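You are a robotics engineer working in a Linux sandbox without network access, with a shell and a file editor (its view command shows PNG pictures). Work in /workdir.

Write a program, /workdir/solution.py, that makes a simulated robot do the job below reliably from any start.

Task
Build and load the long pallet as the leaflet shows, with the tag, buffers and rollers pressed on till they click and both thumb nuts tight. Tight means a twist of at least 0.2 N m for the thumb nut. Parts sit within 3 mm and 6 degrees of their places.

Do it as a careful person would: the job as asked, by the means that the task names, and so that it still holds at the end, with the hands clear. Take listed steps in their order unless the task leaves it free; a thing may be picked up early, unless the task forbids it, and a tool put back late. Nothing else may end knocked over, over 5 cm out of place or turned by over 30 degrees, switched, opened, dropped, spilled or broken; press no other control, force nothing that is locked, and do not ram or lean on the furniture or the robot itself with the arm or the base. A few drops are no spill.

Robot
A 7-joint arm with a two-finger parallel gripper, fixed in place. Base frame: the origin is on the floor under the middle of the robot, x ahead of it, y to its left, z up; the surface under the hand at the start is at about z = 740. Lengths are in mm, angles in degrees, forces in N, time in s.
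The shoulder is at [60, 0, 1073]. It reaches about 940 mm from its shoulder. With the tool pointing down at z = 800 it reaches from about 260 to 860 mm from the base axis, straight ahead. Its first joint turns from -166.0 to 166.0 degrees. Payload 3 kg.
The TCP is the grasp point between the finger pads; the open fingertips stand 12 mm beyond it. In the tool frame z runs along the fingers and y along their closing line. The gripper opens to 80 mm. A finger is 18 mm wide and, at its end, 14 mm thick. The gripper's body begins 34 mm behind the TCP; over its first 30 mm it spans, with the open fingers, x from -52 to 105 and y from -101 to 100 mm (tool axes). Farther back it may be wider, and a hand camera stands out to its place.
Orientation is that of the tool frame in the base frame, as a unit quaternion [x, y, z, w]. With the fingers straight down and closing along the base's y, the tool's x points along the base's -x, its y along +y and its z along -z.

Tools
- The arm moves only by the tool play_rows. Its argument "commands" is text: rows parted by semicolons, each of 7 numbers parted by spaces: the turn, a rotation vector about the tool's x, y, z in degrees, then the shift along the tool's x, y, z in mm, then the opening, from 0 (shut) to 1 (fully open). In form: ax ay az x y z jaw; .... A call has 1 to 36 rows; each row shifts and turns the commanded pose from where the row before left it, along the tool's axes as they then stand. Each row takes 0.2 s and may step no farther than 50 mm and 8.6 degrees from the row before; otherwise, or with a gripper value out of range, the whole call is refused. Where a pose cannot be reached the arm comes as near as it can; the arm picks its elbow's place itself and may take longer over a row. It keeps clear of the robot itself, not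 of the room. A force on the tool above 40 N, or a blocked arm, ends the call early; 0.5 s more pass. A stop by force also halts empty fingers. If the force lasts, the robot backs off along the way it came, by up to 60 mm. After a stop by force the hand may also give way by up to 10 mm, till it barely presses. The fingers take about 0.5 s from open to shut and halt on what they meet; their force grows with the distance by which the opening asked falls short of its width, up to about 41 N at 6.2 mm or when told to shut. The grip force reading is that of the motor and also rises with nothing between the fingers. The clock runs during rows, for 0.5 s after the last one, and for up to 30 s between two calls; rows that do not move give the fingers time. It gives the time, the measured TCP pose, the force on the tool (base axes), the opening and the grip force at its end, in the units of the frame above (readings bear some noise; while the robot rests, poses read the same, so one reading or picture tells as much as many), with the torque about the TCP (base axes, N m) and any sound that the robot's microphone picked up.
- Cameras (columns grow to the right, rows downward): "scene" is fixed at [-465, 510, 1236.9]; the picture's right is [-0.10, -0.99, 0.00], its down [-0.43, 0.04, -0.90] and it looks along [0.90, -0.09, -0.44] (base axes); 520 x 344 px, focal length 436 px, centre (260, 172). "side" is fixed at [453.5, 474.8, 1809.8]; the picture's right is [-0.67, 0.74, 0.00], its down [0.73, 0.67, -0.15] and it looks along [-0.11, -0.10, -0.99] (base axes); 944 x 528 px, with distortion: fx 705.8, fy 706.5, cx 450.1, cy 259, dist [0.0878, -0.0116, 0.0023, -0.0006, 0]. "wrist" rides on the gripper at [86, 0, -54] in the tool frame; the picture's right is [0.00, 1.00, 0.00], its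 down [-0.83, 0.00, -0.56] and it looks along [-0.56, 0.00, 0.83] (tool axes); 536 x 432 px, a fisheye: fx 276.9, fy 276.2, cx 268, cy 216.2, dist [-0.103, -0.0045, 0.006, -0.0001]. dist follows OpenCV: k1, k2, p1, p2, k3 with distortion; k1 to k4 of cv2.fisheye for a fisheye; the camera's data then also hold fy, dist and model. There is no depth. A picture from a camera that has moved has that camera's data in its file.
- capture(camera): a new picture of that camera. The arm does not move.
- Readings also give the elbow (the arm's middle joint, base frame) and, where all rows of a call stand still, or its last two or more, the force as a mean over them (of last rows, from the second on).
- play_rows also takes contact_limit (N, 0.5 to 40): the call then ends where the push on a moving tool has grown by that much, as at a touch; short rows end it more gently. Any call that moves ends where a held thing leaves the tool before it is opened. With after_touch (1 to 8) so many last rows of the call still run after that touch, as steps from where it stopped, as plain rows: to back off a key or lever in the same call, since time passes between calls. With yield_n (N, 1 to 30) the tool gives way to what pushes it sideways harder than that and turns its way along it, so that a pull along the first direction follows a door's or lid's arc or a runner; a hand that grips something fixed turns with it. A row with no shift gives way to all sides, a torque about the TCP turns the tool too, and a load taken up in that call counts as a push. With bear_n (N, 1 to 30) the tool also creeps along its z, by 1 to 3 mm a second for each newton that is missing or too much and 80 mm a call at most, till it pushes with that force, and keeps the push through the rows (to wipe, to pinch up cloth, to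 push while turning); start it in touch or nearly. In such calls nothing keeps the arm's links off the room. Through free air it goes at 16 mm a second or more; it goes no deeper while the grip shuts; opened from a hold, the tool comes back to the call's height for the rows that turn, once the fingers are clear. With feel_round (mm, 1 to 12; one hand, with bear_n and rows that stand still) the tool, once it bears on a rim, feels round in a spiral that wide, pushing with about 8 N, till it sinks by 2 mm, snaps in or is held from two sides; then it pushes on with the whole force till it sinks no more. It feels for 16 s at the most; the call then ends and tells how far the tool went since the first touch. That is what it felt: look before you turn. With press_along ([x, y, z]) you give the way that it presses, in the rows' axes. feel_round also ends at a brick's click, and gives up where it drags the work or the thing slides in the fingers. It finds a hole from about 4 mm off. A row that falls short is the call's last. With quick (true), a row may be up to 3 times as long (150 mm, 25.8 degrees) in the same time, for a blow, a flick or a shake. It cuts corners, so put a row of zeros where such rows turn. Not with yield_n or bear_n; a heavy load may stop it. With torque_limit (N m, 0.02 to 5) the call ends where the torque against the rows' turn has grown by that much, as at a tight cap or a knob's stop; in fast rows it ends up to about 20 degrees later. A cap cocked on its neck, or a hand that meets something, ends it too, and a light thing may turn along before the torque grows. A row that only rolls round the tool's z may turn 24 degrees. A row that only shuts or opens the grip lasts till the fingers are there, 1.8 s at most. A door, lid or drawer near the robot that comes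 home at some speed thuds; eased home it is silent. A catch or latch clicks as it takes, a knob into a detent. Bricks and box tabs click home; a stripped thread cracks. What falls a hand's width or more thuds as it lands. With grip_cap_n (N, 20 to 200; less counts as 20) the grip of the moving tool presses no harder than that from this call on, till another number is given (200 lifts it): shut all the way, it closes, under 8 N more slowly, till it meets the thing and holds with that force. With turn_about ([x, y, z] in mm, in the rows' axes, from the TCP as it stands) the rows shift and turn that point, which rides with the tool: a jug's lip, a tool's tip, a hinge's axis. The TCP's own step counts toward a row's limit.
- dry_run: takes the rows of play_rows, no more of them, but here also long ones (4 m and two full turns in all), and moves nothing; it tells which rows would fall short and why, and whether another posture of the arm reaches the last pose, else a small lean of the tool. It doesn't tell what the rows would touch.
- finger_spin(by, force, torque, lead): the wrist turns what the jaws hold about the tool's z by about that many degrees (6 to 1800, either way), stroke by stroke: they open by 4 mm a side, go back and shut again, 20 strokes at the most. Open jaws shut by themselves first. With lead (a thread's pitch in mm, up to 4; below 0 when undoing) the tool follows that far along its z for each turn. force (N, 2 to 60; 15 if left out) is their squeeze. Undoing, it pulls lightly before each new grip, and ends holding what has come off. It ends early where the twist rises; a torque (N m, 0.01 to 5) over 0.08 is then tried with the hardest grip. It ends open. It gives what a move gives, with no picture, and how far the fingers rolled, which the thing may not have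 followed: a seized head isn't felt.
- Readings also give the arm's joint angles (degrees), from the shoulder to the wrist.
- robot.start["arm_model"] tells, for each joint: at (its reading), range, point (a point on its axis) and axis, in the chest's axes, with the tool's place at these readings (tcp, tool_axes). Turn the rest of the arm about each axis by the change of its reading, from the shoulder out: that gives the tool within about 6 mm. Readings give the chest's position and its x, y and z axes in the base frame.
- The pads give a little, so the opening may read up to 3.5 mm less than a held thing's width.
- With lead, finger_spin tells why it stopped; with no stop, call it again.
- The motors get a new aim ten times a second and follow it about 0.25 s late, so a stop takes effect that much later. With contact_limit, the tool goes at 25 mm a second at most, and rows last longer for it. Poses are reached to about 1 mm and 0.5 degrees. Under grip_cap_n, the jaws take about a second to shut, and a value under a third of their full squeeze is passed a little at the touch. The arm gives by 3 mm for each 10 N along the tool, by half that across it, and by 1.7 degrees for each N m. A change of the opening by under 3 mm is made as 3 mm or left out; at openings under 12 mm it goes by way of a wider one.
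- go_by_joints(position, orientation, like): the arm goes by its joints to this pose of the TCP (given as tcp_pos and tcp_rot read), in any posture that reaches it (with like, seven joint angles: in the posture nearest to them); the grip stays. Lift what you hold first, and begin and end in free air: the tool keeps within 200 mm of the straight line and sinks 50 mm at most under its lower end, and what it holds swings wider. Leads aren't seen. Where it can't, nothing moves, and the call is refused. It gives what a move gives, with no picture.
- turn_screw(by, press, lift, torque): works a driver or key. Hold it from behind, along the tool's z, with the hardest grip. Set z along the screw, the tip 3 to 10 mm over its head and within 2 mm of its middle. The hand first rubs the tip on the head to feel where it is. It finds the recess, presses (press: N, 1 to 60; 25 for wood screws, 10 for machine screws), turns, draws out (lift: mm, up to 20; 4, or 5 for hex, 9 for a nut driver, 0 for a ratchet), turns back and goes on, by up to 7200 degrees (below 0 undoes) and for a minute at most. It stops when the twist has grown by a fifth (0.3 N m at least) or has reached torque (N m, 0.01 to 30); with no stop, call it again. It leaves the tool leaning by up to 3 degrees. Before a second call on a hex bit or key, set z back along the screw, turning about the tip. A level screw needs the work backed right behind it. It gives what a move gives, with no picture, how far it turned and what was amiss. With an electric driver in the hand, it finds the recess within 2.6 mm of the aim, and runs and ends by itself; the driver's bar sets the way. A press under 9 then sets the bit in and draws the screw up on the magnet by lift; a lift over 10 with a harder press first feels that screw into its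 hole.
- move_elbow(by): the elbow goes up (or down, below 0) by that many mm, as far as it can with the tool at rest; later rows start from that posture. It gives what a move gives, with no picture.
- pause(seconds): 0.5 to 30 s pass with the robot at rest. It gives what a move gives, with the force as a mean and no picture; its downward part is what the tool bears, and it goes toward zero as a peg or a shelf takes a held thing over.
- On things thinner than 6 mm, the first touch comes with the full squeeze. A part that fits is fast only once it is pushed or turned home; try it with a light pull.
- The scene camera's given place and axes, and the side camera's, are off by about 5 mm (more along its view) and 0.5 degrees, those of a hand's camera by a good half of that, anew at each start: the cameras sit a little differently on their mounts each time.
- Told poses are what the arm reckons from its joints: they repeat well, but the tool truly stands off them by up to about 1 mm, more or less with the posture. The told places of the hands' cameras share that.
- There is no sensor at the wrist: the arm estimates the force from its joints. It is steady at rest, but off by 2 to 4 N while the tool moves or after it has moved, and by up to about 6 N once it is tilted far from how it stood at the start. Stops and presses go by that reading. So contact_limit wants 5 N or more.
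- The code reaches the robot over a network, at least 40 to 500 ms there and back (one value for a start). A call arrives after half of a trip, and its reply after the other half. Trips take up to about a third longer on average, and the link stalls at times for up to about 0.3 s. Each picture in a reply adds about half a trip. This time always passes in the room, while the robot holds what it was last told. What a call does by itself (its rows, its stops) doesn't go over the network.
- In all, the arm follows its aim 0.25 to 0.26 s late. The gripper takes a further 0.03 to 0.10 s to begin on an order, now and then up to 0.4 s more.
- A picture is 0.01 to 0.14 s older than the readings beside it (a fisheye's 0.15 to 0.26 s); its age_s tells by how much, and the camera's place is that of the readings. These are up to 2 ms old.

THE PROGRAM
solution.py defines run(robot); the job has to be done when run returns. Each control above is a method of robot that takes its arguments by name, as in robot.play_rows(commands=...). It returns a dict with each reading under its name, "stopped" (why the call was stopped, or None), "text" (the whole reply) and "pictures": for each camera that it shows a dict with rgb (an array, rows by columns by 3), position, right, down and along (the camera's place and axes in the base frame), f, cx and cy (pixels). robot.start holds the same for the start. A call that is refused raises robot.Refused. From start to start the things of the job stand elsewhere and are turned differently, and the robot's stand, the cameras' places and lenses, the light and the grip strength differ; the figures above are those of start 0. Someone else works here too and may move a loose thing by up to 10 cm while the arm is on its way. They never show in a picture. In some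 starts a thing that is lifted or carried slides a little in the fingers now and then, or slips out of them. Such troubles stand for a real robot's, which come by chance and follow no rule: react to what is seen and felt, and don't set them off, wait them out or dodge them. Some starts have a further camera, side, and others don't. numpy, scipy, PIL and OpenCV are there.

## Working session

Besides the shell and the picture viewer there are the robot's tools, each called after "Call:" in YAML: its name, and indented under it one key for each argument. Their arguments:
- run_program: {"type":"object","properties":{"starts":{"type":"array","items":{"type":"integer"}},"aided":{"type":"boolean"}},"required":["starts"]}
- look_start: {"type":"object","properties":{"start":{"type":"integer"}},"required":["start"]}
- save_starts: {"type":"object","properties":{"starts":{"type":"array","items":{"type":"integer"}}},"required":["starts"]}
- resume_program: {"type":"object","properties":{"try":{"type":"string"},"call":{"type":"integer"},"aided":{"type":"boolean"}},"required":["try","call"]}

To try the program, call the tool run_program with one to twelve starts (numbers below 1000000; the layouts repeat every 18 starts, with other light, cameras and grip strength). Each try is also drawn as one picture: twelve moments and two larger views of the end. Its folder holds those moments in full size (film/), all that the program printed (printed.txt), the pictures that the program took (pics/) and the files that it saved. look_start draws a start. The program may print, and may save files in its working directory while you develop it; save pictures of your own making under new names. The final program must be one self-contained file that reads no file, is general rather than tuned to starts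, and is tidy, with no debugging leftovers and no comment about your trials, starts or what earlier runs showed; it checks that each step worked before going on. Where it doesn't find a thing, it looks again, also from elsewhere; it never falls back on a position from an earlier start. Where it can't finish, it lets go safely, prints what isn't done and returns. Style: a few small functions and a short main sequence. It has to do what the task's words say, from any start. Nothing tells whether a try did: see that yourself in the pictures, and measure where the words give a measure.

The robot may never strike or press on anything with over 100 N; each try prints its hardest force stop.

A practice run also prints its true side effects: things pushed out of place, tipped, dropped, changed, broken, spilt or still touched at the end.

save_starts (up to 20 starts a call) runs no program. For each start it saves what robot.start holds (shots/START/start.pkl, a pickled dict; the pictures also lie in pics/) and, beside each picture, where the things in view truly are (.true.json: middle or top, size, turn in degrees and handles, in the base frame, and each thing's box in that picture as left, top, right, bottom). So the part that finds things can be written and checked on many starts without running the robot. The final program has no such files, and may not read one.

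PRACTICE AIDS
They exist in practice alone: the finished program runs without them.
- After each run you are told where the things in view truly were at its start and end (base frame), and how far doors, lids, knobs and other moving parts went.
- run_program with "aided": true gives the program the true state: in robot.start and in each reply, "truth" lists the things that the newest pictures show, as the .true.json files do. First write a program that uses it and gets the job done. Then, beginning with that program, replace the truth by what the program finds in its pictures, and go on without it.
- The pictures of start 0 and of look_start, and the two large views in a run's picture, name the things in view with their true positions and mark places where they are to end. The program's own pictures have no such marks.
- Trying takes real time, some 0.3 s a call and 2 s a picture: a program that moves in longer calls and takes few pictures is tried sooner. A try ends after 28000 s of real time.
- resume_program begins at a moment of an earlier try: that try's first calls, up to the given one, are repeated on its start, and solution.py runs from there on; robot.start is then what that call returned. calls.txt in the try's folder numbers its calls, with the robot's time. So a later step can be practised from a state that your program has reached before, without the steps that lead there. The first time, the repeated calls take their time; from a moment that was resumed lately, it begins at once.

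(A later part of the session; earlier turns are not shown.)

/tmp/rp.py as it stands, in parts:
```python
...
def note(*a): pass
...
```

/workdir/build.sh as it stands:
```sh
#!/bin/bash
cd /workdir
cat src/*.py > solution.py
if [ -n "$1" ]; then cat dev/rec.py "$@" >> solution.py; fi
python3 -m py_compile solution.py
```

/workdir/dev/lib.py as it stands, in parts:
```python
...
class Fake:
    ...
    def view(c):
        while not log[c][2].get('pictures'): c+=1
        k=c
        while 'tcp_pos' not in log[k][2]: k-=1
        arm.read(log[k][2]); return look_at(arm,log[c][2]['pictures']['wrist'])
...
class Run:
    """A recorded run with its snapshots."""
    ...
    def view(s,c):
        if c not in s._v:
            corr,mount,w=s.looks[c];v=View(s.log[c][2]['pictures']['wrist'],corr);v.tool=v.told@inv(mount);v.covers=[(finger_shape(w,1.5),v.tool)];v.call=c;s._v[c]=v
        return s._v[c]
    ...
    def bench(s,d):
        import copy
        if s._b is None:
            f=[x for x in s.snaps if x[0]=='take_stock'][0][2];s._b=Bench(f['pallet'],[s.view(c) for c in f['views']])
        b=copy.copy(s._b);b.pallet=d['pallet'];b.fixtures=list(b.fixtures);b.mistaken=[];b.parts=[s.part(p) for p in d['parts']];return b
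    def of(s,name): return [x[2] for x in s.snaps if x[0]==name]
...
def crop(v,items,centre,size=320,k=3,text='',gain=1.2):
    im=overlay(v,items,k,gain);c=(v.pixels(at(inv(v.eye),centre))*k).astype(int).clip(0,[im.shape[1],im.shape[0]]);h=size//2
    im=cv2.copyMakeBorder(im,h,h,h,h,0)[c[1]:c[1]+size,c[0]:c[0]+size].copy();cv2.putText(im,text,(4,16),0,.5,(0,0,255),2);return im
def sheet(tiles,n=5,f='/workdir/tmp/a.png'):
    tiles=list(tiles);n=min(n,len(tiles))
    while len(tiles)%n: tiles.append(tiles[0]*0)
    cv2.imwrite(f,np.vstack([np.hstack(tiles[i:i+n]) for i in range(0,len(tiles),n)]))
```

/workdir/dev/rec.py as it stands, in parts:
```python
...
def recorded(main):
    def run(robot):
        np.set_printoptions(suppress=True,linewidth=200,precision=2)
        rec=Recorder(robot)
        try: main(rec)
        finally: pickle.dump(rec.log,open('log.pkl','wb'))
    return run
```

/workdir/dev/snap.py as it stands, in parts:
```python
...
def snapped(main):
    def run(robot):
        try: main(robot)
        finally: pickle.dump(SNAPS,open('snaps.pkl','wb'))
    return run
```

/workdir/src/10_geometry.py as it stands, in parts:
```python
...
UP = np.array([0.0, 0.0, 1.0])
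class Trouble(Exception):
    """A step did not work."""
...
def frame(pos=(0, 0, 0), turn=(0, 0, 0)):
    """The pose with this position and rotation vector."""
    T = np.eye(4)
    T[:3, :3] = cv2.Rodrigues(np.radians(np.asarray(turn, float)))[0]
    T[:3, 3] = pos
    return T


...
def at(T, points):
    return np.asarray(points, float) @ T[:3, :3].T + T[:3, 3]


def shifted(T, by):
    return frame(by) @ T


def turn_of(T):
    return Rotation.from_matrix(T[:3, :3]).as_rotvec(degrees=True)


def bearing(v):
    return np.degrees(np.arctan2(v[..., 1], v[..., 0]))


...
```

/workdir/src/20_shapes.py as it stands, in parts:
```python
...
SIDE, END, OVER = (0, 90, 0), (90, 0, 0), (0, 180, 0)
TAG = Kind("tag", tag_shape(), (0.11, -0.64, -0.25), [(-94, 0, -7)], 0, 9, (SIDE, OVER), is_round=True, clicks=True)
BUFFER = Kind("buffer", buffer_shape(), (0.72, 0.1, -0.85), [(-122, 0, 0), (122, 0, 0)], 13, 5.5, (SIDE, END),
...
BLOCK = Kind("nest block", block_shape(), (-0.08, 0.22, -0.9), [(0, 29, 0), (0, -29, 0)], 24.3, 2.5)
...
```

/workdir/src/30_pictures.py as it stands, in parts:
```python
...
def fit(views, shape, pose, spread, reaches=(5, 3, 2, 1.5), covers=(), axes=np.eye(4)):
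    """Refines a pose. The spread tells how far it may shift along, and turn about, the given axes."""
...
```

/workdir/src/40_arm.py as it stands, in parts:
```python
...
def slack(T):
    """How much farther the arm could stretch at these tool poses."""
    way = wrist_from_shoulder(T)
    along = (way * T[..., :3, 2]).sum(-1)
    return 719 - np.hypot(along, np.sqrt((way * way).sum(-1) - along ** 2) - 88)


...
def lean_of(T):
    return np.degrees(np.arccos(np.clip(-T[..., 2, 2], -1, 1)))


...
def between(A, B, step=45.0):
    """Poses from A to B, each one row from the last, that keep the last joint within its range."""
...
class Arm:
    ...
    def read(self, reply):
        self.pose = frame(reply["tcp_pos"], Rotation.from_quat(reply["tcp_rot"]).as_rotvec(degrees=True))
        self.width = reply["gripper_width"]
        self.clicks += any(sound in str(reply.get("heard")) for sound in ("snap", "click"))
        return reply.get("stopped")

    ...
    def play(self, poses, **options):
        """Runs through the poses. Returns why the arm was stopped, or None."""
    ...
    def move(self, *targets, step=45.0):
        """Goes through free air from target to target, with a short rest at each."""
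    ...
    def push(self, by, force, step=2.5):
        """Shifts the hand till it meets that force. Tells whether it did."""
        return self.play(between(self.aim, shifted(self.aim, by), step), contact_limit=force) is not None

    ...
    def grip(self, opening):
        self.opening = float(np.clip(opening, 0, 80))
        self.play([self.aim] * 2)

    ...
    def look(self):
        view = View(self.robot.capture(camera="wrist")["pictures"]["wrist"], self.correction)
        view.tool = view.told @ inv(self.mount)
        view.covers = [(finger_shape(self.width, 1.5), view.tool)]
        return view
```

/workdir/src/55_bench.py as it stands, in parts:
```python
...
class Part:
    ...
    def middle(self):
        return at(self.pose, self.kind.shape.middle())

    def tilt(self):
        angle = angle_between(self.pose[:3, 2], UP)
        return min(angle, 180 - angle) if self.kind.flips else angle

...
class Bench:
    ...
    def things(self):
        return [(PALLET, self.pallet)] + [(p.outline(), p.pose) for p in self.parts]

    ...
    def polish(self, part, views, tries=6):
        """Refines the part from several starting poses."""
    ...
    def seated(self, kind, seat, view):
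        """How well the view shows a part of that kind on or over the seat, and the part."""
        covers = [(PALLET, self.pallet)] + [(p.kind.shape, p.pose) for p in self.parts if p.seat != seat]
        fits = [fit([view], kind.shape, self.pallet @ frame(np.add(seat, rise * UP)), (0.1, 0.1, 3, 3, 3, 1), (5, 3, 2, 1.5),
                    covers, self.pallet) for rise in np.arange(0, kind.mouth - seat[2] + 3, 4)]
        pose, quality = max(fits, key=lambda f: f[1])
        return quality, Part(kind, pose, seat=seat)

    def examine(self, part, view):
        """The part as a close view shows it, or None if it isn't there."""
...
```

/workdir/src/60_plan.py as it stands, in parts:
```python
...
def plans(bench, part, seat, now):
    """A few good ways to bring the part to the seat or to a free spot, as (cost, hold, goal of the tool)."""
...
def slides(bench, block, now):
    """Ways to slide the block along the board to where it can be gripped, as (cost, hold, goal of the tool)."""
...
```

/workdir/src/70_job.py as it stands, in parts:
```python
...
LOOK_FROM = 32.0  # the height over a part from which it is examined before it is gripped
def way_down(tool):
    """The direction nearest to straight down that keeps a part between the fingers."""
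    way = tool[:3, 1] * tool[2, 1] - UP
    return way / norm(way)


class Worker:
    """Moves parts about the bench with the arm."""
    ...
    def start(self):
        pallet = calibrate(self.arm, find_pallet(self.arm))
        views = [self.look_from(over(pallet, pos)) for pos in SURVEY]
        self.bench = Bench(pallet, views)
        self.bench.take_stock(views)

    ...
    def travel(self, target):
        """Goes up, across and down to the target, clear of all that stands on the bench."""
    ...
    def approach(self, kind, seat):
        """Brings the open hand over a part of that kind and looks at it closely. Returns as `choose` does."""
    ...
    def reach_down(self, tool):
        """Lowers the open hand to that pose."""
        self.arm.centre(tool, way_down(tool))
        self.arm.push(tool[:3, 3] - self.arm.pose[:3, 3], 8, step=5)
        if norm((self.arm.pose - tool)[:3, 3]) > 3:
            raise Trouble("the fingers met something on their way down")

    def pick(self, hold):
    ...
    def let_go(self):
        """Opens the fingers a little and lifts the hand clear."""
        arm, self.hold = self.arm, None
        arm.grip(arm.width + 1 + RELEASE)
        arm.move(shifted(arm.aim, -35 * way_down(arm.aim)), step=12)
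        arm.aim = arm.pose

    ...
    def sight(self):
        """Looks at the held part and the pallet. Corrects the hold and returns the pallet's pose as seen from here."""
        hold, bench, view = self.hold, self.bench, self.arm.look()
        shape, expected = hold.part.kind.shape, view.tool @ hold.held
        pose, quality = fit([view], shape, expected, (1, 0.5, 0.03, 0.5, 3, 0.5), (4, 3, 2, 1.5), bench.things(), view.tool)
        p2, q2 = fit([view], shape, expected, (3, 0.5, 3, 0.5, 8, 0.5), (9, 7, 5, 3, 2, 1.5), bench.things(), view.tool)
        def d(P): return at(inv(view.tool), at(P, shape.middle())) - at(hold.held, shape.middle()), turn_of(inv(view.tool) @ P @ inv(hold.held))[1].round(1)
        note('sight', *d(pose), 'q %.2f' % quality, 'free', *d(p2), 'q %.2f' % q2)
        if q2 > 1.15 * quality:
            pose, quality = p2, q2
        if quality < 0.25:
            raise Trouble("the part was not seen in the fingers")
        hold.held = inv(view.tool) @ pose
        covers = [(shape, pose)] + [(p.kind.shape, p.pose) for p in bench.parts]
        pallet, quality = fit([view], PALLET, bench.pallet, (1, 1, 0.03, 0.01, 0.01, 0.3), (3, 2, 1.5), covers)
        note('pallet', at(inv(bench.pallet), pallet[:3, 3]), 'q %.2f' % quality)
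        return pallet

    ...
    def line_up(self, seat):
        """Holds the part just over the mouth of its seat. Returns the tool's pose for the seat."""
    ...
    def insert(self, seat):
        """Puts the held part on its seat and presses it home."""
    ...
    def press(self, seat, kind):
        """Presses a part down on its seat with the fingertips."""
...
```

```bash
cd /workdir && cat dev/det.py; ls runs/012_start3 | head -20; grep -v "capture" runs/012_start3/notes.txt | sed -n 20,140p | cut -c1-230
```

```text
import sys; sys.path.insert(0,'/workdir/dev')
from lib import *
import os
def load(run):
    f='/workdir/tmp/%s.pkl'%run
    if not os.path.exists(f):
        pallet,view,arm=replay(run);i0=arm.robot.i
        pics=[]
        for k in range(5):
            c=i0+2*k+2; pics.append((arm.robot.log[c-1][2],arm.robot.log[c][2]['pictures']['wrist']))
        pickle.dump((pallet,arm.correction,arm.mount,pics,arm.robot.start),open(f,'wb'))
    pallet,corr,mount,pics,start=pickle.load(open(f,'rb'))
    arm=Arm(Fake([(0,0,start)]));arm.correction=corr;arm.mount=mount;V=[]
    for r,p in pics: arm.read(r);V.append(look_at(arm,p))
    return pallet,V
RUNS=sorted(os.path.basename(d) for d in glob.glob('/workdir/runs/011*'))+['007_start%d'%i for i in (0,4,5,13,14,16)]
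if __name__=='__main__':
  for run in RUNS[int(sys.argv[1]):int(sys.argv[2])]:
    st=int(run.split('start')[1]);pallet,V=load(run)
    t0=time.time();b=Bench(pallet,V);t1=time.time()
    found=b.candidates(V);t2=time.time()
    print(run,'%.1f %.1f'%(t1-t0,t2-t1),len(found),'leaflet',at(inv(pallet),b.fixtures[1][1][:3,3]),round(bearing((inv(pallet)@b.fixtures[1][1])[:3,0])))
    T=truth(st);s='  edge %d:'%b.table_edge
    for k in STEPS:
        good=[];bad=[];seen=[]
        for q,p in found:
            if p.kind is not k: continue
            if any(p.overlaps(o) for o in seen): continue
            seen.append(p)
            d,t=min(((norm(p.middle()-t['centre']),t) for t in T if k.name.split()[-1] in t['name']),key=lambda x:x[0])
            if d<12: good.append('%.2f'%q+('(%.0fmm)'%d if d>3 else '')+('(tilt %d/%d)'%(p.tilt(),t['tilt']) if abs(p.tilt()-t['tilt'])>5 else ''))
            else: bad.append('%.2f(%d,%d)'%(q,*at(inv(pallet),p.middle())[:2]))
        s+=' | '+k.name[:3]+' '+' '.join(good)+(' MISSING' if len(good)<len(k.seats) else '')+(' X'+bad[0] if bad and float(bad[0][:4])>.2 else '')
    print(s)
calls.txt
film
film.png
log.pkl
notes.txt
pics
printed.txt
snaps.pkl
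solution.py
 #35 dry_ 4  t None None F None w None  {'every row is in reach': ''}
plan tag (-94, 0, -7) cost 0.1 lean 0/0 wound -14/-14 open 34 at [304.7  -54.65  -8.  ] tilt 0
 #36 play 3  t 64.7 [516.5, 283.2, 791.0] F [-1.0, 0.7, 0.3] w 34.2  
 #37 play 2  t 65.7 [516.1, 283.7, 790.3] F [0.7, -0.2, 0.0] w 34.2  
 #38 play 2  t 66.7 [516.1, 283.7, 790.3] F [0.4, -0.3, 0.1] w 34.2  
 #39 play 2  t 67.6 [516.1, 283.7, 790.3] F [0.7, -0.3, 0.0] w 34.2  
 #40 play 5 contact_limit=8 t 69.2 [515.6, 282.8, 768.3] F [1.1, 0.6, 0.5] w 34.2  
 #41 play 2  t 70.4 [515.6, 282.8, 768.3] F [1.3, -0.4, 1.3] w 18.6  
 #42 play 20  t 75.0 [272.9, 602.9, 799.0] F [0.0, 2.0, 1.8] w 18.6  
sight [-0.01  0.12 -0.  ] 0.9 q 0.49 free [ 1.13  0.35 -1.53] -0.1 q 0.50
pallet [-0.66 -0.05  0.  ] q 0.68
 #44 play 2  t 76.1 [272.8, 602.7, 790.3] F [-0.3, -0.8, 3.6] w 18.6  
sight [-0.    0.01 -0.  ] 0.2 q 0.50 free [ 1.49  0.22 -1.55] -1.1 q 0.56
pallet [0.   0.29 0.01] q 0.65
 #46 play 2  t 77.2 [273.7, 602.8, 789.5] F [-0.4, 1.4, 1.5] w 18.6  
 #47 play 2  t 78.3 [273.6, 602.9, 789.7] F [-0.8, 1.4, 1.3] w 18.6  
 #48 play 2  t 79.3 [272.5, 604.0, 789.5] F [-1.0, 1.0, 0.8] w 18.6  
 #49 play 2  t 80.3 [273.3, 602.9, 789.6] F [0.8, 0.2, -0.1] w 18.6  
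lined [ 0.36 -0.1  10.3 ]
 #50 play 8 contact_limit=6 t 81.8 [273.8, 602.7, 785.7] F [0.2, 1.6, 1.2] w 18.6 row 5: changed by as much as was asked 
touch [0.86 0.12 6.4 ]
pre [0.86 0.12 6.4 ]
 #52 play 11 contact_limit=22 t 84.7 [272.0, 608.5, 780.1] F [-0.7, 6.3, 19.0] w 19.0  
pushed [-4.52  2.95  0.8 ]
end [-4.52  2.95  0.8 ]
 #53 play 2  t 86.4 [271.9, 608.8, 779.8] F [0.6, 0.3, 1.9] w 24.7  
 #54 play 4  t 87.8 [273.2, 603.4, 804.4] F [0.5, 0.7, -0.4] w 24.7  
 #55 play 6  t 89.6 [272.4, 603.7, 803.1] F [-0.1, 0.5, 0.5] w 9.5  
 #56 play 17 contact_limit=28 t 93.2 [273.7, 604.3, 795.6] F [1.6, 0.0, 4.0] w 9.5 row 15: changed by as much as was asked 
pressed [0.49 1.2  5.5 ]
 #57 play 4  t 94.6 [272.2, 603.7, 829.3] F [1.0, -0.3, 0.2] w 9.5  
SEATED tag q 0.24 [ 0.16 -0.01  3.32] tilt 0.9 False
 #59 dry_ 6  t None None F None w None  {'every row is in reach': ''}
plan buffer (-122, 0, 0) cost 1.6 lean 4/4 wound -36/17 open 50 at [175.85  97.1   -9.  ] tilt 0
 #60 play 14  t 98.4 [532.9, 482.4, 797.1] F [-0.3, 0.0, 0.0] w 49.4  
examined [ 0.54  0.34 -0.  ] tilt 0
 #62 dry_ 4  t None None F None w None  {'every row is in reach': ''}
plan buffer (-122, 0, 0) cost 1.2 lean 4/4 wound -37/17 open 50 at [175.99  97.72  -9.  ] tilt 0
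 #63 play 2  t 99.8 [533.0, 482.3, 786.7] F [0.1, -0.7, 0.1] w 49.4  
 #64 play 2  t 100.7 [533.1, 482.3, 786.9] F [0.4, -0.7, 0.1] w 49.4  
 #65 play 2  t 101.7 [532.5, 482.2, 786.8] F [-0.1, 1.5, 1.5] w 49.4  
 #66 play 5 contact_limit=8 t 103.3 [532.4, 482.6, 765.2] F [1.6, -1.3, 0.8] w 49.4  
 #67 play 2  t 104.5 [532.4, 482.5, 765.1] F [1.4, -0.4, 0.6] w 35.7  
 #68 play 17  t 108.5 [252.0, 623.8, 807.9] F [0.5, -0.1, 0.6] w 35.7  
sight [-1.49 -0.11 -0.  ] 0.5 q 0.77 free [-0.63  0.06 -0.74] -0.1 q 0.86
pallet [-0.08  0.16  0.01] q 0.49
 #70 play 2  t 109.6 [253.5, 622.7, 799.1] F [1.2, 0.4, 0.4] w 35.7  
sight [-0.07 -0.05 -0.  ] -0.4 q 0.78 free [ 0.9   0.2  -0.76] -0.8 q 0.87
pallet [ 0.02 -0.1   0.  ] q 0.52
 #72 play 2  t 110.8 [253.4, 622.8, 799.0] F [0.3, 0.1, -0.3] w 35.7  
 #73 play 2  t 111.7 [253.3, 621.6, 798.9] F [1.2, 1.3, -0.7] w 35.7  
 #74 play 2  t 112.7 [253.3, 622.5, 798.8] F [1.0, 0.9, 0.0] w 35.7  
 #75 play 2  t 113.7 [253.3, 622.5, 798.9] F [1.2, 0.8, 0.0] w 35.7  
lined [-0.24  0.08 15.95]
 #76 play 10 contact_limit=6 t 115.1 [253.7, 622.5, 795.4] F [-0.7, 0.4, 1.6] w 35.7 row 4: changed by as much as was asked 
touch [ 0.04  0.36 12.45]
pre [ 0.04  0.36 12.45]
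 #78 play 15 contact_limit=22 t 117.5 [253.7, 622.7, 795.2] F [-0.7, 1.3, 4.4] w 35.7 row 8: changed by as much as was asked 
pushed [-0.1   0.5  12.25]
 #80 play 3 bear_n=20 feel_round=2 press_along=[ 0.09 -0.    1.  ] t 124.1 [252.4, 624.3, 781.7] F [1.1, 0.7, 2.4] w 35.7 row 3: it sank and bears again, or is held from two sides {'went': [-1.6, 1.7, -13.4], 'heard': 'snap'}
end [-2.15  0.72 -1.25]
 #81 play 2  t 125.2 [252.3, 624.3, 781.7] F [1.0, -0.1, 1.8] w 41.8  
 #82 play 4  t 126.6 [252.5, 624.8, 816.0] F [0.5, 0.3, -0.1] w 41.8  
SEATED buffer q 0.78 [ 0.01 -0.13  0.12] tilt 1.4 True
 #84 dry_ 4  t None None F None w None  {'every row is in reach': ''}
plan buffer (122, 0, 0) cost 0.6 lean 0/0 wound 10/-50 open 30 at [ 192.17 -130.04   -9.  ] tilt 0
 #85 play 11  t 129.7 [383.3, 309.0, 797.1] F [-1.4, 0.9, 1.7] w 29.6  
examined [-0.36  0.99 -0.  ] tilt 0
 #87 dry_ 3  t None None F None w None  {'every row is in reach': ''}
plan buffer (122, 0, 0) cost 0.5 lean 0/0 wound 10/-50 open 30 at [ 191.22 -129.6    -9.  ] tilt 0
 #88 play 2  t 131.1 [381.8, 309.6, 787.0] F [0.8, 2.1, 0.4] w 29.6  
 #89 play 2  t 132.1 [383.8, 311.3, 787.1] F [-2.3, 1.6, 0.5] w 29.6  
 #90 play 2  t 133.0 [382.8, 310.4, 787.2] F [-0.3, 0.7, 1.2] w 29.6  
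 #91 play 5 contact_limit=8 t 134.6 [382.2, 310.3, 765.2] F [-0.7, 0.6, 1.1] w 29.6  
 #92 play 2  t 135.8 [381.9, 310.3, 764.7] F [1.6, 0.8, 1.2] w 15.6  
 #93 play 13  t 139.0 [424.6, 450.4, 808.7] F [1.7, 1.3, 0.3] w 15.6  
sight [-0.94  0.15 -0.  ] -0.4 q 0.69 free [-0.28  0.2  -0.5 ] 0.0 q 0.74
pallet [-0.09 -0.05 -0.  ] q 0.67
 #95 play 2  t 140.1 [424.5, 449.4, 799.6] F [0.7, -0.2, 0.6] w 15.6  
sight [-0.04  0.05 -0.  ] 0.2 q 0.68 free [ 0.62  0.09 -0.48] 0.5 q 0.73
pallet [-0.35  0.21  0.01] q 0.62
 #97 play 2  t 141.2 [424.6, 449.4, 799.7] F [0.6, 0.0, 0.6] w 15.6  
 #98 play 2  t 142.2 [424.8, 451.4, 799.6] F [-0.1, 0.0, -2.1] w 15.6  
 #99 play 2  t 143.2 [424.0, 450.1, 799.5] F [-0.8, 1.3, 1.1] w 15.6  
 #100 play 2  t 144.2 [424.0, 450.1, 799.5] F [-1.0, 1.5, 1.0] w 15.6  
lined [-0.07 -0.62 16.8 ]
 #101 play 11 contact_limit=6 t 145.8 [423.9, 450.2, 794.6] F [-1.3, 0.5, 1.9] w 15.6 row 5: changed by as much as was asked 
touch [-0.21 -0.62 11.9 ]
pre [-0.21 -0.62 11.9 ]
 #103 play 15 contact_limit=22 t 147.9 [424.0, 450.2, 794.4] F [0.2, 0.9, 1.0] w 15.6 row 7: changed by as much as was asked 
pushed [-0.14 -0.55 11.7 ]
 #105 play 3 bear_n=20 feel_round=2 press_along=[-0. -0.  1.] t 155.3 [426.2, 451.7, 781.2] F [-0.4, 1.2, 4.5] w 15.6 row 3: it sank and bears again, or is held from two sides {'went': [2.0, 1.3, -13.3], 'heard': 'snap'}
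end [ 0.35  2.07 -1.5 ]
 #106 play 2  t 156.5 [426.2, 451.7, 781.2] F [-0.4, 0.8, 2.3] w 21.3  
 #107 play 4  t 157.8 [426.0, 451.7, 816.1] F [-0.5, 0.7, -1.6] w 21.3  
SEATED buffer q 0.80 [ 0.08 -0.02  0.45] tilt 0.6 True
 #109 dry_ 3  t None None F None w None  {'every row is in reach': ''}
plan roller (-114, 50, 2) cost 0.1 lean 0/0 wound -55/-61 open 36 at [ 145.18 -126.09  -11.  ] tilt 0
 #110 play 6  t 160.5 [353.3, 345.9, 793.9] F [0.2, -0.7, 0.8] w 36.5  
examined [ 0.43  0.69 -0.  ] tilt 0
 #112 dry_ 3  t None None F None w None  {'every row is in reach': ''}
plan roller (-114, 50, 2) cost 0.0 lean 0/0 wound -51/-53 open 36 at [ 145.  -125.3  -11. ] tilt 0
 #113 play 2  t 162.2 [353.0, 347.1, 783.7] F [-1.4, 0.8, 1.2] w 36.5  
 #114 play 2  t 163.1 [354.0, 345.8, 784.1] F [-1.7, 2.9, 2.2] w 36.5  
 #115 play 2  t 164.1 [353.0, 345.9, 783.8] F [0.1, 0.7, 1.7] w 36.5  
 #116 play 2  t 165.1 [353.0, 345.9, 783.8] F [0.2, 0.9, 1.8] w 36.5  
 #117 play 5 contact_limit=8 t 166.6 [353.2, 346.9, 762.5] F [0.3, 1.6, 0.1] w 36.5  
 #118 play 2  t 167.8 [353.2, 346.9, 762.4] F [0.3, 0.1, 0.6] w 21.3  
 #119 play 17  t 171.8 [294.9, 654.0, 810.4] F [-0.3, 1.7, 0.5] w 21.3  
sight [-1.49  0.07 -0.  ] -1.8 q 0.57 free [ 0.87  0.16 -1.53] -0.8 q 0.78
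pallet [ 0.3   0.36 -0.  ] q 0.60
 #121 play 3  t 173.2 [295.4, 654.9, 800.0] F [-0.7, 0.7, 3.6] w 21.3  
sight [-0.03  0.04 -0.  ] -0.2 q 0.75 free [ 0.17  0.05 -0.14] -0.0 q 0.75
pallet [-0.02  0.07 -0.  ] q 0.63
 #123 play 2  t 174.3 [295.4, 654.8, 799.9] F [-0.9, 0.4, 3.4] w 21.3  
 #124 play 2  t 175.3 [294.6, 654.9, 800.0] F [0.7, 2.1, 1.9] w 21.3  
 #125 play 2  t 176.2 [294.5, 654.0, 800.2] F [1.2, 2.2, 1.5] w 21.3  
 #126 play 2  t 177.2 [294.4, 654.0, 800.1] F [1.3, 2.2, 1.5] w 21.3  
lined [ 0.38 -0.33 19.26]
 #127 play 12 contact_limit=6 t 180.0 [294.3, 654.6, 782.7] F [-0.5, 1.1, 1.6] w 21.3 row 11: changed by as much as was asked 
touch [-0.11  0.02  1.86]
```

View /workdir/start0/pics/000_side.png

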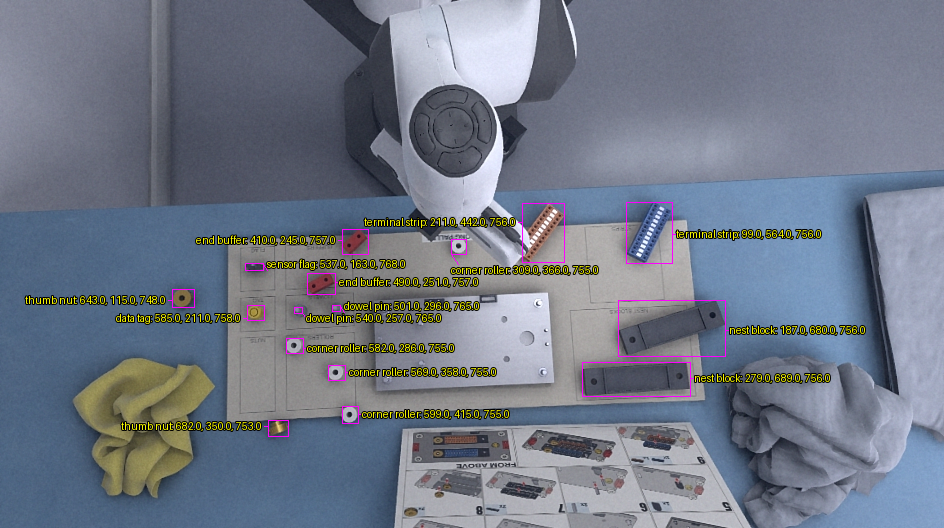

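```bash
cd /workdir && cat runs/012_start3/printed.txt | head -30; grep -E "SEATED|TROUBLE|^plan|^touch|^pushed|^end|^pressed" runs/012_start3/notes.txt | cut -c1-150 | awk 'NR>20' | uniq | grep -v "^plan" ; cat dev/ana2.py
```

```text
roller it was not where it had been seen
blue strip it was not where it had been seen
blue strip it was not found
blue strip it was not found
blue strip it was not found
blue strip it was not found
blue strip it was not found
gave up blue strip
touch [-0.11  0.02  1.86]
pushed [-0.04  0.24  0.46]
end [-0.04  0.24  0.46]
SEATED roller q 0.53 [-0.15  0.01  0.92] tilt 1.4 True
touch [ 0.57 -0.27 16.57]
pushed [ 0.5  -0.05 16.57]
end [-0.98 -0.12  0.57]
SEATED roller q 0.61 [0.06 0.08 0.54] tilt 1.2 True
touch [-0.15 -0.2   1.95]
pushed [-0.22 -0.41  0.65]
end [-0.22 -0.41  0.65]
SEATED roller q 0.68 [-0.02  0.11  0.98] tilt 1.0 True
TROUBLE roller it was not where it had been seen
touch [0.16 0.46 1.49]
end [0.16 0.46 1.49]
pressed [ 1.26 -0.34  2.4 ]
SEATED roller q 0.79 [ 0.14 -0.08  0.63] tilt 1.7 False
touch [-0.44 -0.35 -0.8 ]
end [-0.44 -0.35 -0.8 ]
SEATED flag q 0.36 [ 0.09 -0.07  0.29] tilt 0.4 False
touch [-0.34  0.29 -0.08]
end [-0.34  0.29 -0.08]
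SEATED dowel q 0.69 [ 0.14 -0.2   0.66] tilt 1.0 False
touch [-0.95  0.83 -0.09]
end [-0.95  0.83 -0.09]
SEATED dowel q 0.79 [-0.22  0.06  0.98] tilt 0.8 False
touch [-0.41  0.3   0.93]
end [-0.41  0.3   0.93]
SEATED nest block q 0.62 [-0.12 -0.15  1.57] tilt 1.8 False
touch [0.02 0.01 0.69]
end [0.02 0.01 0.69]
SEATED nest block q 0.53 [ 0.04 -0.21  0.98] tilt 3.3 False
touch [0.43 0.23 0.55]
end [0.43 0.23 0.55]
SEATED thumb nut q 0.72 [-0.16 -0.01  0.13] tilt 1.3 False
touch [0.26 0.09 0.5 ]
end [0.26 0.09 0.5 ]
SEATED thumb nut q 0.73 [-0.17 -0.02 -0.27] tilt 1.4 False
TROUBLE blue strip it was not where it had been seen
TROUBLE blue strip it was not found
touch [-0.24  0.29  3.2 ]
pushed [-0.24  0.29  3.2 ]
end [ 1.95 -0.63 -0.3 ]
SEATED orange strip q 0.53 [0.1  0.   4.52] tilt 0.9 False
import sys; sys.path.insert(0,'/workdir/dev')
from lib import *
tiles=[]
for name in sys.argv[1:]:
    R=Run(name);S=R.snaps
    for i,x in enumerate(S):
        if x[0]!='insert': continue
        d=S[i+2][2];b=R.bench(d);kind=STEPS[d['part']['kind']];seat=x[2]['seat'];c=d['after']+1
        while R.log[c][0]!='capture': c+=1
        e=c
        while not (R.log[e][0]=='play_rows' and R.log[e][2]['gripper_width']>R.log[c-1][2]['gripper_width']+2): e+=1
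        t=[k for k in range(c+1,e) if R.log[k][0]=='capture']
        if not t: continue
        v=R.view(t[0]);end=R.tool(e-1)
        pose,q=fit([v],kind.shape,v.tool@d['held'],(3,.5,3,.5,3,.5),(4,3,2,1.5,1.5),b.things(),v.tool)
        pal,q2=fit([v],PALLET,b.pallet,(1,1,2,.01,.01,.3),(3,2,1.5,1.5),[(kind.shape,pose)]+[(p.kind.shape,p.pose) for p in b.parts])
        foot=at(pose,(0,0,0) if pose[2,2]>0 else (0,0,kind.shape.size()[2]));mouth=at(pal,(*seat[:2],kind.mouth))
        if foot[2]-mouth[2]<-5: continue
        ray=foot-v.eye[:3,3];f2=foot+ray*(mouth[2]-foot[2])/ray[2]
        ax=end[:3,0]*(1,1,0);ax/=norm(ax);ay=end[:3,1];went=(end-R.tool(t[0]))[:3,3]
        print(name[4:],'%-8s'%kind.name[:8],'#%d'%t[0],'free: to go x %.1f dz %.1f'%((mouth-foot)@ax,(foot-mouth)[2]),'| z known: to go x %.1f y %.1f'%((mouth-f2)@ax,(mouth-f2)@ay),'| went x %.1f y %.1f'%(went@ax,went@ay),'tilt %.1f'%min(angle_between(pose[:3,2],UP),angle_between(-pose[:3,2],UP)))
        if kind in(TAG,BUFFER): tiles.append(crop(v,[(kind.shape,pose),(PALLET,pal)][:2*(len(tiles)%2)],foot+(0,0,3),400,6,'%s %d'%(kind.name,t[0])))
sheet(tiles,3)
```

```bash
cd /workdir && python3 - <<'E'
import sys; sys.path.insert(0,'dev')
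from lib import *
R=Run('012_start3')
for c in (80,56):
    print(R.log[c][2]['text'][:1500]); print('---')
E
```

```text
t: 124.1
tcp_pos: [252.4, 624.3, 781.7]
tcp_rot: [0.923, -0.382, -0.044, -0.017]
force: [1.1, 0.7, 2.4]
mean force: [-0.96, -0.11, 9.48]
wrist_torque: [-0.06, 0.15, 0.02]
gripper_width: 35.7
grip_force: 26.2
joint angles: [34.5, 52.7, 40.7, 101.4, -42.6, 40.5, -38.8]
elbow: [268.0, 207.9, 1215.0]
joints allow a turn about the tool's z of: [210.0, -180.0]
the tool went since the first touch: [-1.6, 1.7, -13.4]
chest position: [-0.1, -0.1, 1072.9]
chest axes: [[1.0, 0.0, 0.0], [0.0, 1.0, 0.0], [0.0, 0.0, 1.0]]
heard: snap
stopped in row 3: it sank and bears again, or is held from two sides; the commanded pose is now the measured one
---
t: 93.2
tcp_pos: [273.7, 604.3, 795.6]
tcp_rot: [0.923, -0.385, 0.003, -0.002]
force: [1.6, 0.0, 4.0]
wrist_torque: [-0.13, 0.26, -0.09]
gripper_width: 9.5
grip_force: 0.0
joint angles: [33.8, 48.9, 40.0, 103.0, -44.0, 44.7, -37.7]
elbow: [263.1, 199.8, 1232.9]
joints allow a turn about the tool's z of: [210.0, -180.0]
chest position: [-0.1, -0.2, 1072.9]
chest axes: [[1.0, 0.0, 0.0], [0.0, 1.0, 0.0001], [0.0, -0.0001, 1.0]]
stopped in row 15: the force on the tool changed by as much as was asked; the commanded pose now lies on the row's line, as far along as the tool got
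---
```

```bash
cd /workdir && sed -n '/^plan tag/,/^SEATED tag/p' runs/012_start22/notes.txt | tail -22 | cut -c1-200; python3 - <<'E'
import sys; sys.path.insert(0,'dev')
from lib import *
R=Run('012_start3');d=R.of('seated')[0];b=R.bench(d)
T=[]
for c in (45,51,58,69):
    v=R.view(c);T.append(crop(v,[],at(b.pallet,(-94,0,8)),420,6,str(c),1.4))
sheet(T,2)
E
```

```text
sight [-0.14 -0.1  -0.  ] -0.1 q 0.51 free [ 0.25 -0.   -0.43] 5.5 q 0.51
pallet [-0.27  0.53  0.01] q 0.68
 #48 play 2  t 85.5 [346.3, 672.8, 788.1] F [2.6, 0.3, 3.2] w 18.5  
 #49 play 2  t 86.7 [345.3, 673.4, 787.9] F [3.8, 0.3, 3.3] w 18.5  
 #50 play 2  t 87.7 [345.0, 672.8, 787.8] F [3.2, 0.9, 2.3] w 18.5  
 #51 play 2  t 88.7 [344.9, 672.8, 787.7] F [3.2, 0.8, 2.3] w 18.5  
lined [ 0.12 -0.43  8.23]
 #52 play 7 contact_limit=6 t 90.2 [345.1, 673.0, 785.8] F [3.3, 1.6, 3.2] w 18.5 row 4: changed by as much as was asked 
touch [ 0.12 -0.15  6.33]
 #53 capture
pre [ 0.12 -0.15  6.33]
 #54 play 11 contact_limit=22 t 93.2 [344.0, 676.6, 778.5] F [0.8, 2.9, 16.4] w 18.6  
pushed [-3.19  1.64 -0.97]
end [-3.19  1.64 -0.97]
 #55 play 2  t 95.4 [343.9, 676.8, 778.6] F [3.1, 1.9, 1.5] w 24.6  
 #56 play 4  t 96.9 [344.5, 674.0, 804.8] F [1.9, -1.0, 1.3] w 24.6  
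 #57 play 5  t 98.6 [344.8, 673.9, 803.9] F [2.5, -1.4, 1.6] w 9.2  
 #58 play 17 contact_limit=28 t 102.6 [345.2, 674.2, 789.7] F [0.8, -11.3, 22.4] w 9.5  {'heard': 'snap'}
pressed [ 0.34  0.56 -1.17]
 #59 play 4  t 104.0 [345.1, 673.5, 813.3] F [1.4, 1.2, 0.0] w 9.2  
 #60 capture
SEATED tag q 0.55 [ 0.2  -0.39 -1.27] tilt 2.8 False
```

View /workdir/tmp/a.png

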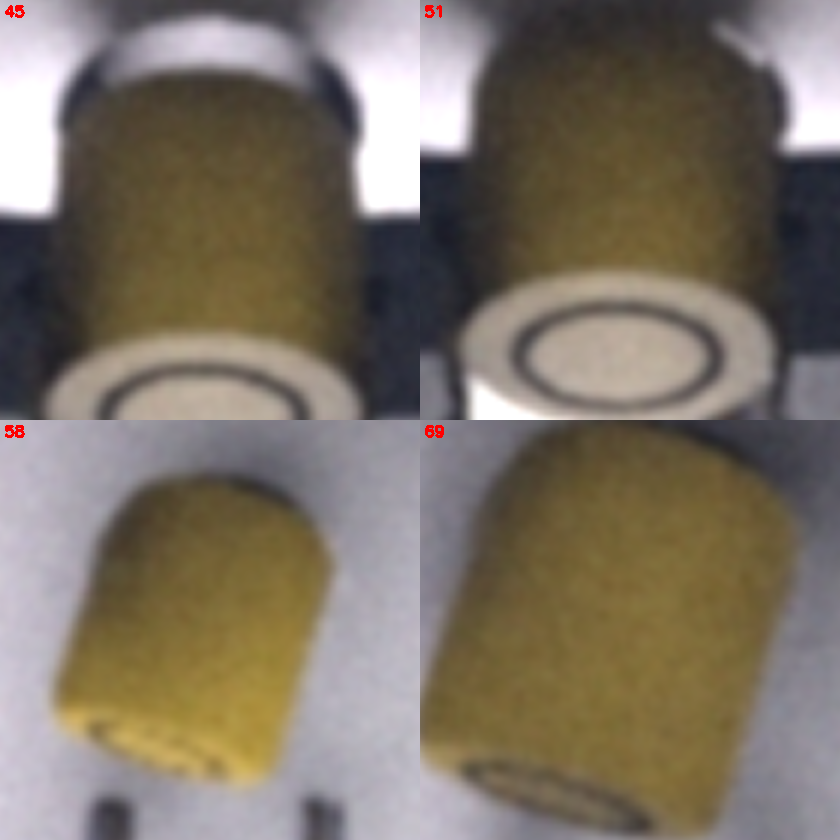

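```bash
cd /workdir && grep -n "plan nest block None" runs/012_start22/notes.txt | head; n=$(grep -n "plan nest block None" runs/012_start22/notes.txt | head -1 | cut -d: -f1); sed -n "$n,$((n+18))p" runs/012_start22/notes.txt | cut -c1-200
```

```text
535:plan nest block None cost 8.2 lean 35/35 wound 106/103 open 54 at [-250.35   67.33   -9.99] tilt 0
540:plan nest block None cost 7.6 lean 34/34 wound 106/103 open 54 at [-250.07   66.42   -8.65] tilt 0
565:plan nest block None cost 8.2 lean 29/29 wound -73/-76 open 54 at [-250.     64.89  -10.  ] tilt 0
570:plan nest block None cost 7.6 lean 30/30 wound -73/-75 open 54 at [-249.8    63.83   -8.03] tilt 0
598:plan nest block None cost 7.9 lean 30/30 wound -73/-75 open 54 at [-250.     62.19   -9.99] tilt 0
603:plan nest block None cost 7.9 lean 30/30 wound -72/-75 open 30 at [-249.81   61.28   -8.12] tilt 0
631:plan nest block None cost 7.6 lean 35/35 wound 106/104 open 54 at [-249.47   59.66  -10.  ] tilt 0
636:plan nest block None cost 6.2 lean 34/34 wound 106/103 open 54 at [-247.34   59.25  -10.  ] tilt 0
664:plan nest block None cost 7.3 lean 25/25 wound -73/-75 open 54 at [-248.95   57.31  -10.  ] tilt 0
669:plan nest block None cost 6.9 lean 25/25 wound -73/-76 open 54 at [-248.9    56.6    -8.55] tilt 0
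plan nest block None cost 8.2 lean 35/35 wound 106/103 open 54 at [-250.35   67.33   -9.99] tilt 0
 #378 play 20  t 510.2 [281.4, 833.0, 807.3] F [1.6, -1.1, 3.0] w 53.7  
 #379 capture
examined [-0.45 -0.84  1.35] tilt 1
 #380 dry_ 2  t None None F None w None  {'every row is in reach': ''}
plan nest block None cost 7.6 lean 34/34 wound 106/103 open 54 at [-250.07   66.42   -8.65] tilt 0
 #381 play 2  t 511.9 [281.2, 831.8, 798.8] F [2.3, 0.2, 3.2] w 53.7  
 #382 play 5 contact_limit=8 t 513.5 [281.4, 831.9, 776.3] F [1.3, -0.4, 1.8] w 53.7  
 #383 play 4 contact_limit=6 t 515.2 [281.0, 832.1, 775.9] F [1.8, -0.6, 3.1] w 53.6 row 4: changed by as much as was asked 
 #384 play 2  t 516.2 [281.0, 832.3, 776.8] F [2.0, -0.8, 2.1] w 53.7  
 #385 play 16 contact_limit=15 t 520.0 [226.5, 774.2, 776.7] F [1.6, 0.9, 2.7] w 53.7  
 #386 play 4  t 521.5 [226.7, 774.1, 811.8] F [3.0, 0.0, 1.7] w 53.7  
 #387 play 30  t 528.1 [614.4, 287.5, 936.6] F [2.4, 0.2, 2.8] w 79.7  
 #388 play 2  t 529.1 [614.3, 287.5, 936.4] F [2.4, 0.3, 3.0] w 79.7  
 #389 capture
 #390 play 5  t 530.9 [515.0, 385.4, 935.8] F [3.1, -0.9, 2.8] w 79.7  
 #391 capture
 #392 play 5  t 532.7 [394.6, 505.3, 935.5] F [2.2, 0.1, 2.6] w 79.7  
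 #393 capture
```

```bash
cd /workdir && python3 - <<'E'
import re
p='src/20_shapes.py';s=open(p).read()
s=s.replace('[(-94, 0, -7)], 0, 9,','[(-94, 0, -9)], 0, 10.5,')
open(p,'w').write(s)
p='src/70_job.py';s=open(p).read()
a=s.index('        shape, expected = hold.part.kind.shape');b=s.index('        hold.held = inv(view.tool) @ pose')
s=s[:a]+'''        shape, expected = hold.part.kind.shape, view.tool @ hold.held
        sight = at(inv(view.tool), at(expected, shape.middle())) - self.arm.mount[:3, 3]
        across = view.tool @ frame(turn=(0, bearing(sight[[2, 0]]), 0))
        pose, quality = fit([view], shape, expected, (1, 0.5, 0.03, 0.5, 3, 0.5), (4, 3, 2, 1.5), bench.things(), across)
        p2, q2 = fit([view], shape, expected, (3, 0.5, 3, 0.5, 8, 0.5), (9, 7, 5, 3, 2, 1.5), bench.things(), view.tool)
        def d(P): return at(inv(view.tool), at(P, shape.middle())) - at(hold.held, shape.middle()), turn_of(inv(view.tool) @ P @ inv(hold.held))[1].round(1)
        note('sight', *d(pose), 'q %.2f' % quality, 'free', *d(p2), 'q %.2f' % q2)
        if q2 > 1.3 * quality:
            pose, quality = p2, q2
        if quality < 0.25:
            raise Trouble("the part was not seen in the fingers")
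'''+s[b:]
s=s.replace("(1, 1, 0.03, 0.01, 0.01, 0.3), (3, 2, 1.5), covers)","(1, 1, 1, 0.01, 0.01, 0.3), (3, 2, 1.5), covers)")
open(p,'w').write(s)
E
cat > dev/exp10.py <<'E'
DEV=True
def tag_exp(w):
    arm=w.arm;seat=TAG.seats[0]
    hold,goal,s=w.approach(TAG,seat);w.pick(hold)
    for off in [(0,0),(1.2,0),(-1.2,0),(0,1.2),(0,-1.2),(1.5,1.5),(-1.5,-1.5),(0,0)]:
        goal=w.line_up(seat)
        def left(what):
            note('X',what,off,at(inv(goal),arm.pose[:3,3])*(1,1,-1));return arm.pose[2,3]-goal[2,3]
        if any(off): arm.move(arm.aim@frame((*off,0)))
        arm.push(-(left('lined')+3)*UP,5,step=1)
        if left('touch')>4:
            arm.look()
            arm.play([arm.aim]*3,bear_n=8,feel_round=2.5,press_along=list(-arm.aim[2,:3]))
            left('felt')
        arm.look()
        if arm.clicks: break
    w.let_go();arm.look();w.press(seat,TAG);arm.look()
    q,part=w.bench.seated(TAG,seat,arm.look());note('SEATED',q,at(inv(w.bench.pallet),part.pose[:3,3])-seat,part.tilt(),arm.clicks);w.bench.parts.append(part)
def block_exp(w,block):
    arm,b=w.arm,w.bench
    for mode in ('hook','bear','inside','pinch'):
      try:
        cost,hold,goal=min(slides(b,block,arm.aim),key=first)
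        tool=hold.tool();way=(goal-tool)[:3,3];way/=norm(way)
        arm.opening=hold.opening
        w.travel(shifted(tool,-LOOK_FROM*way_down(tool)))
        b.parts.remove(block);new=b.examine(block,arm.look());b.parts.append(new);block=new
        note('X',mode,'block at',at(inv(b.pallet),block.middle()),bearing((inv(b.pallet)@block.pose)[:3,0]),'lean',lean_of(tool),'way',way)
        tool=replace(hold,part=block).tool()
        mid=at(inv(tool),block.middle());tool=tool@frame((0,mid[1],0));arm.opening=54
        if mode=='pinch':
            tool=min((tool@frame((0,s*46.1,0)) for s in (1,-1)),key=lambda T:-slack(T));arm.opening=12
        w.travel(shifted(tool,-22*way_down(tool)))
        w.reach_down(shifted(tool,3*UP))
        arm.push(-9*UP,6,step=1);note('X floor',(arm.pose-tool)[:3,3]);arm.look()
        if mode=='hook':
            for k in range(5): arm.push(6*way,15,step=2);arm.look()
        if mode=='bear':
            for k in range(2):
                arm.play(between(arm.aim,shifted(arm.aim,14*way),2),bear_n=6,press_along=list(-arm.aim[2,:3]));arm.aim=arm.pose;arm.look()
        if mode in('inside','pinch'):
            arm.move(shifted(arm.aim,1*UP));w0=arm.opening
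            arm.grip(70 if mode=='inside' else 0);arm.look()
            arm.push(10*way,15,step=2);arm.look()
            try: arm.push(10*UP,15,step=2);arm.look();arm.push(-12*UP,6,step=2)
            except Trouble as e: note('X',e)
            arm.grip(w0)
        arm.move(shifted(arm.pose,35*UP),step=12);arm.look()
        b.parts.remove(block);q,new=b.polish(block,[arm.look()],12);b.parts.append(new);block=new
        note('X after',q,at(inv(b.pallet),block.middle()),bearing((inv(b.pallet)@block.pose)[:3,0]))
      except (Trouble,ValueError) as e:
        note('X',mode,repr(e));arm.move(shifted(arm.pose,35*UP),step=12)
def run(robot):
    w=Worker(robot);w.start()
    hard=[p for p in w.bench.parts if p.kind is BLOCK and not plans(w.bench,p,BLOCK.seats[0],w.arm.aim)]
    if hard: block_exp(w,max(hard,key=lambda p:at(inv(w.bench.pallet),p.middle())[1]))
    else: tag_exp(w)
run=snapped(recorded(run))
E
./build.sh dev/snap.py dev/exp10.py && echo ok
```

```text
ok
```

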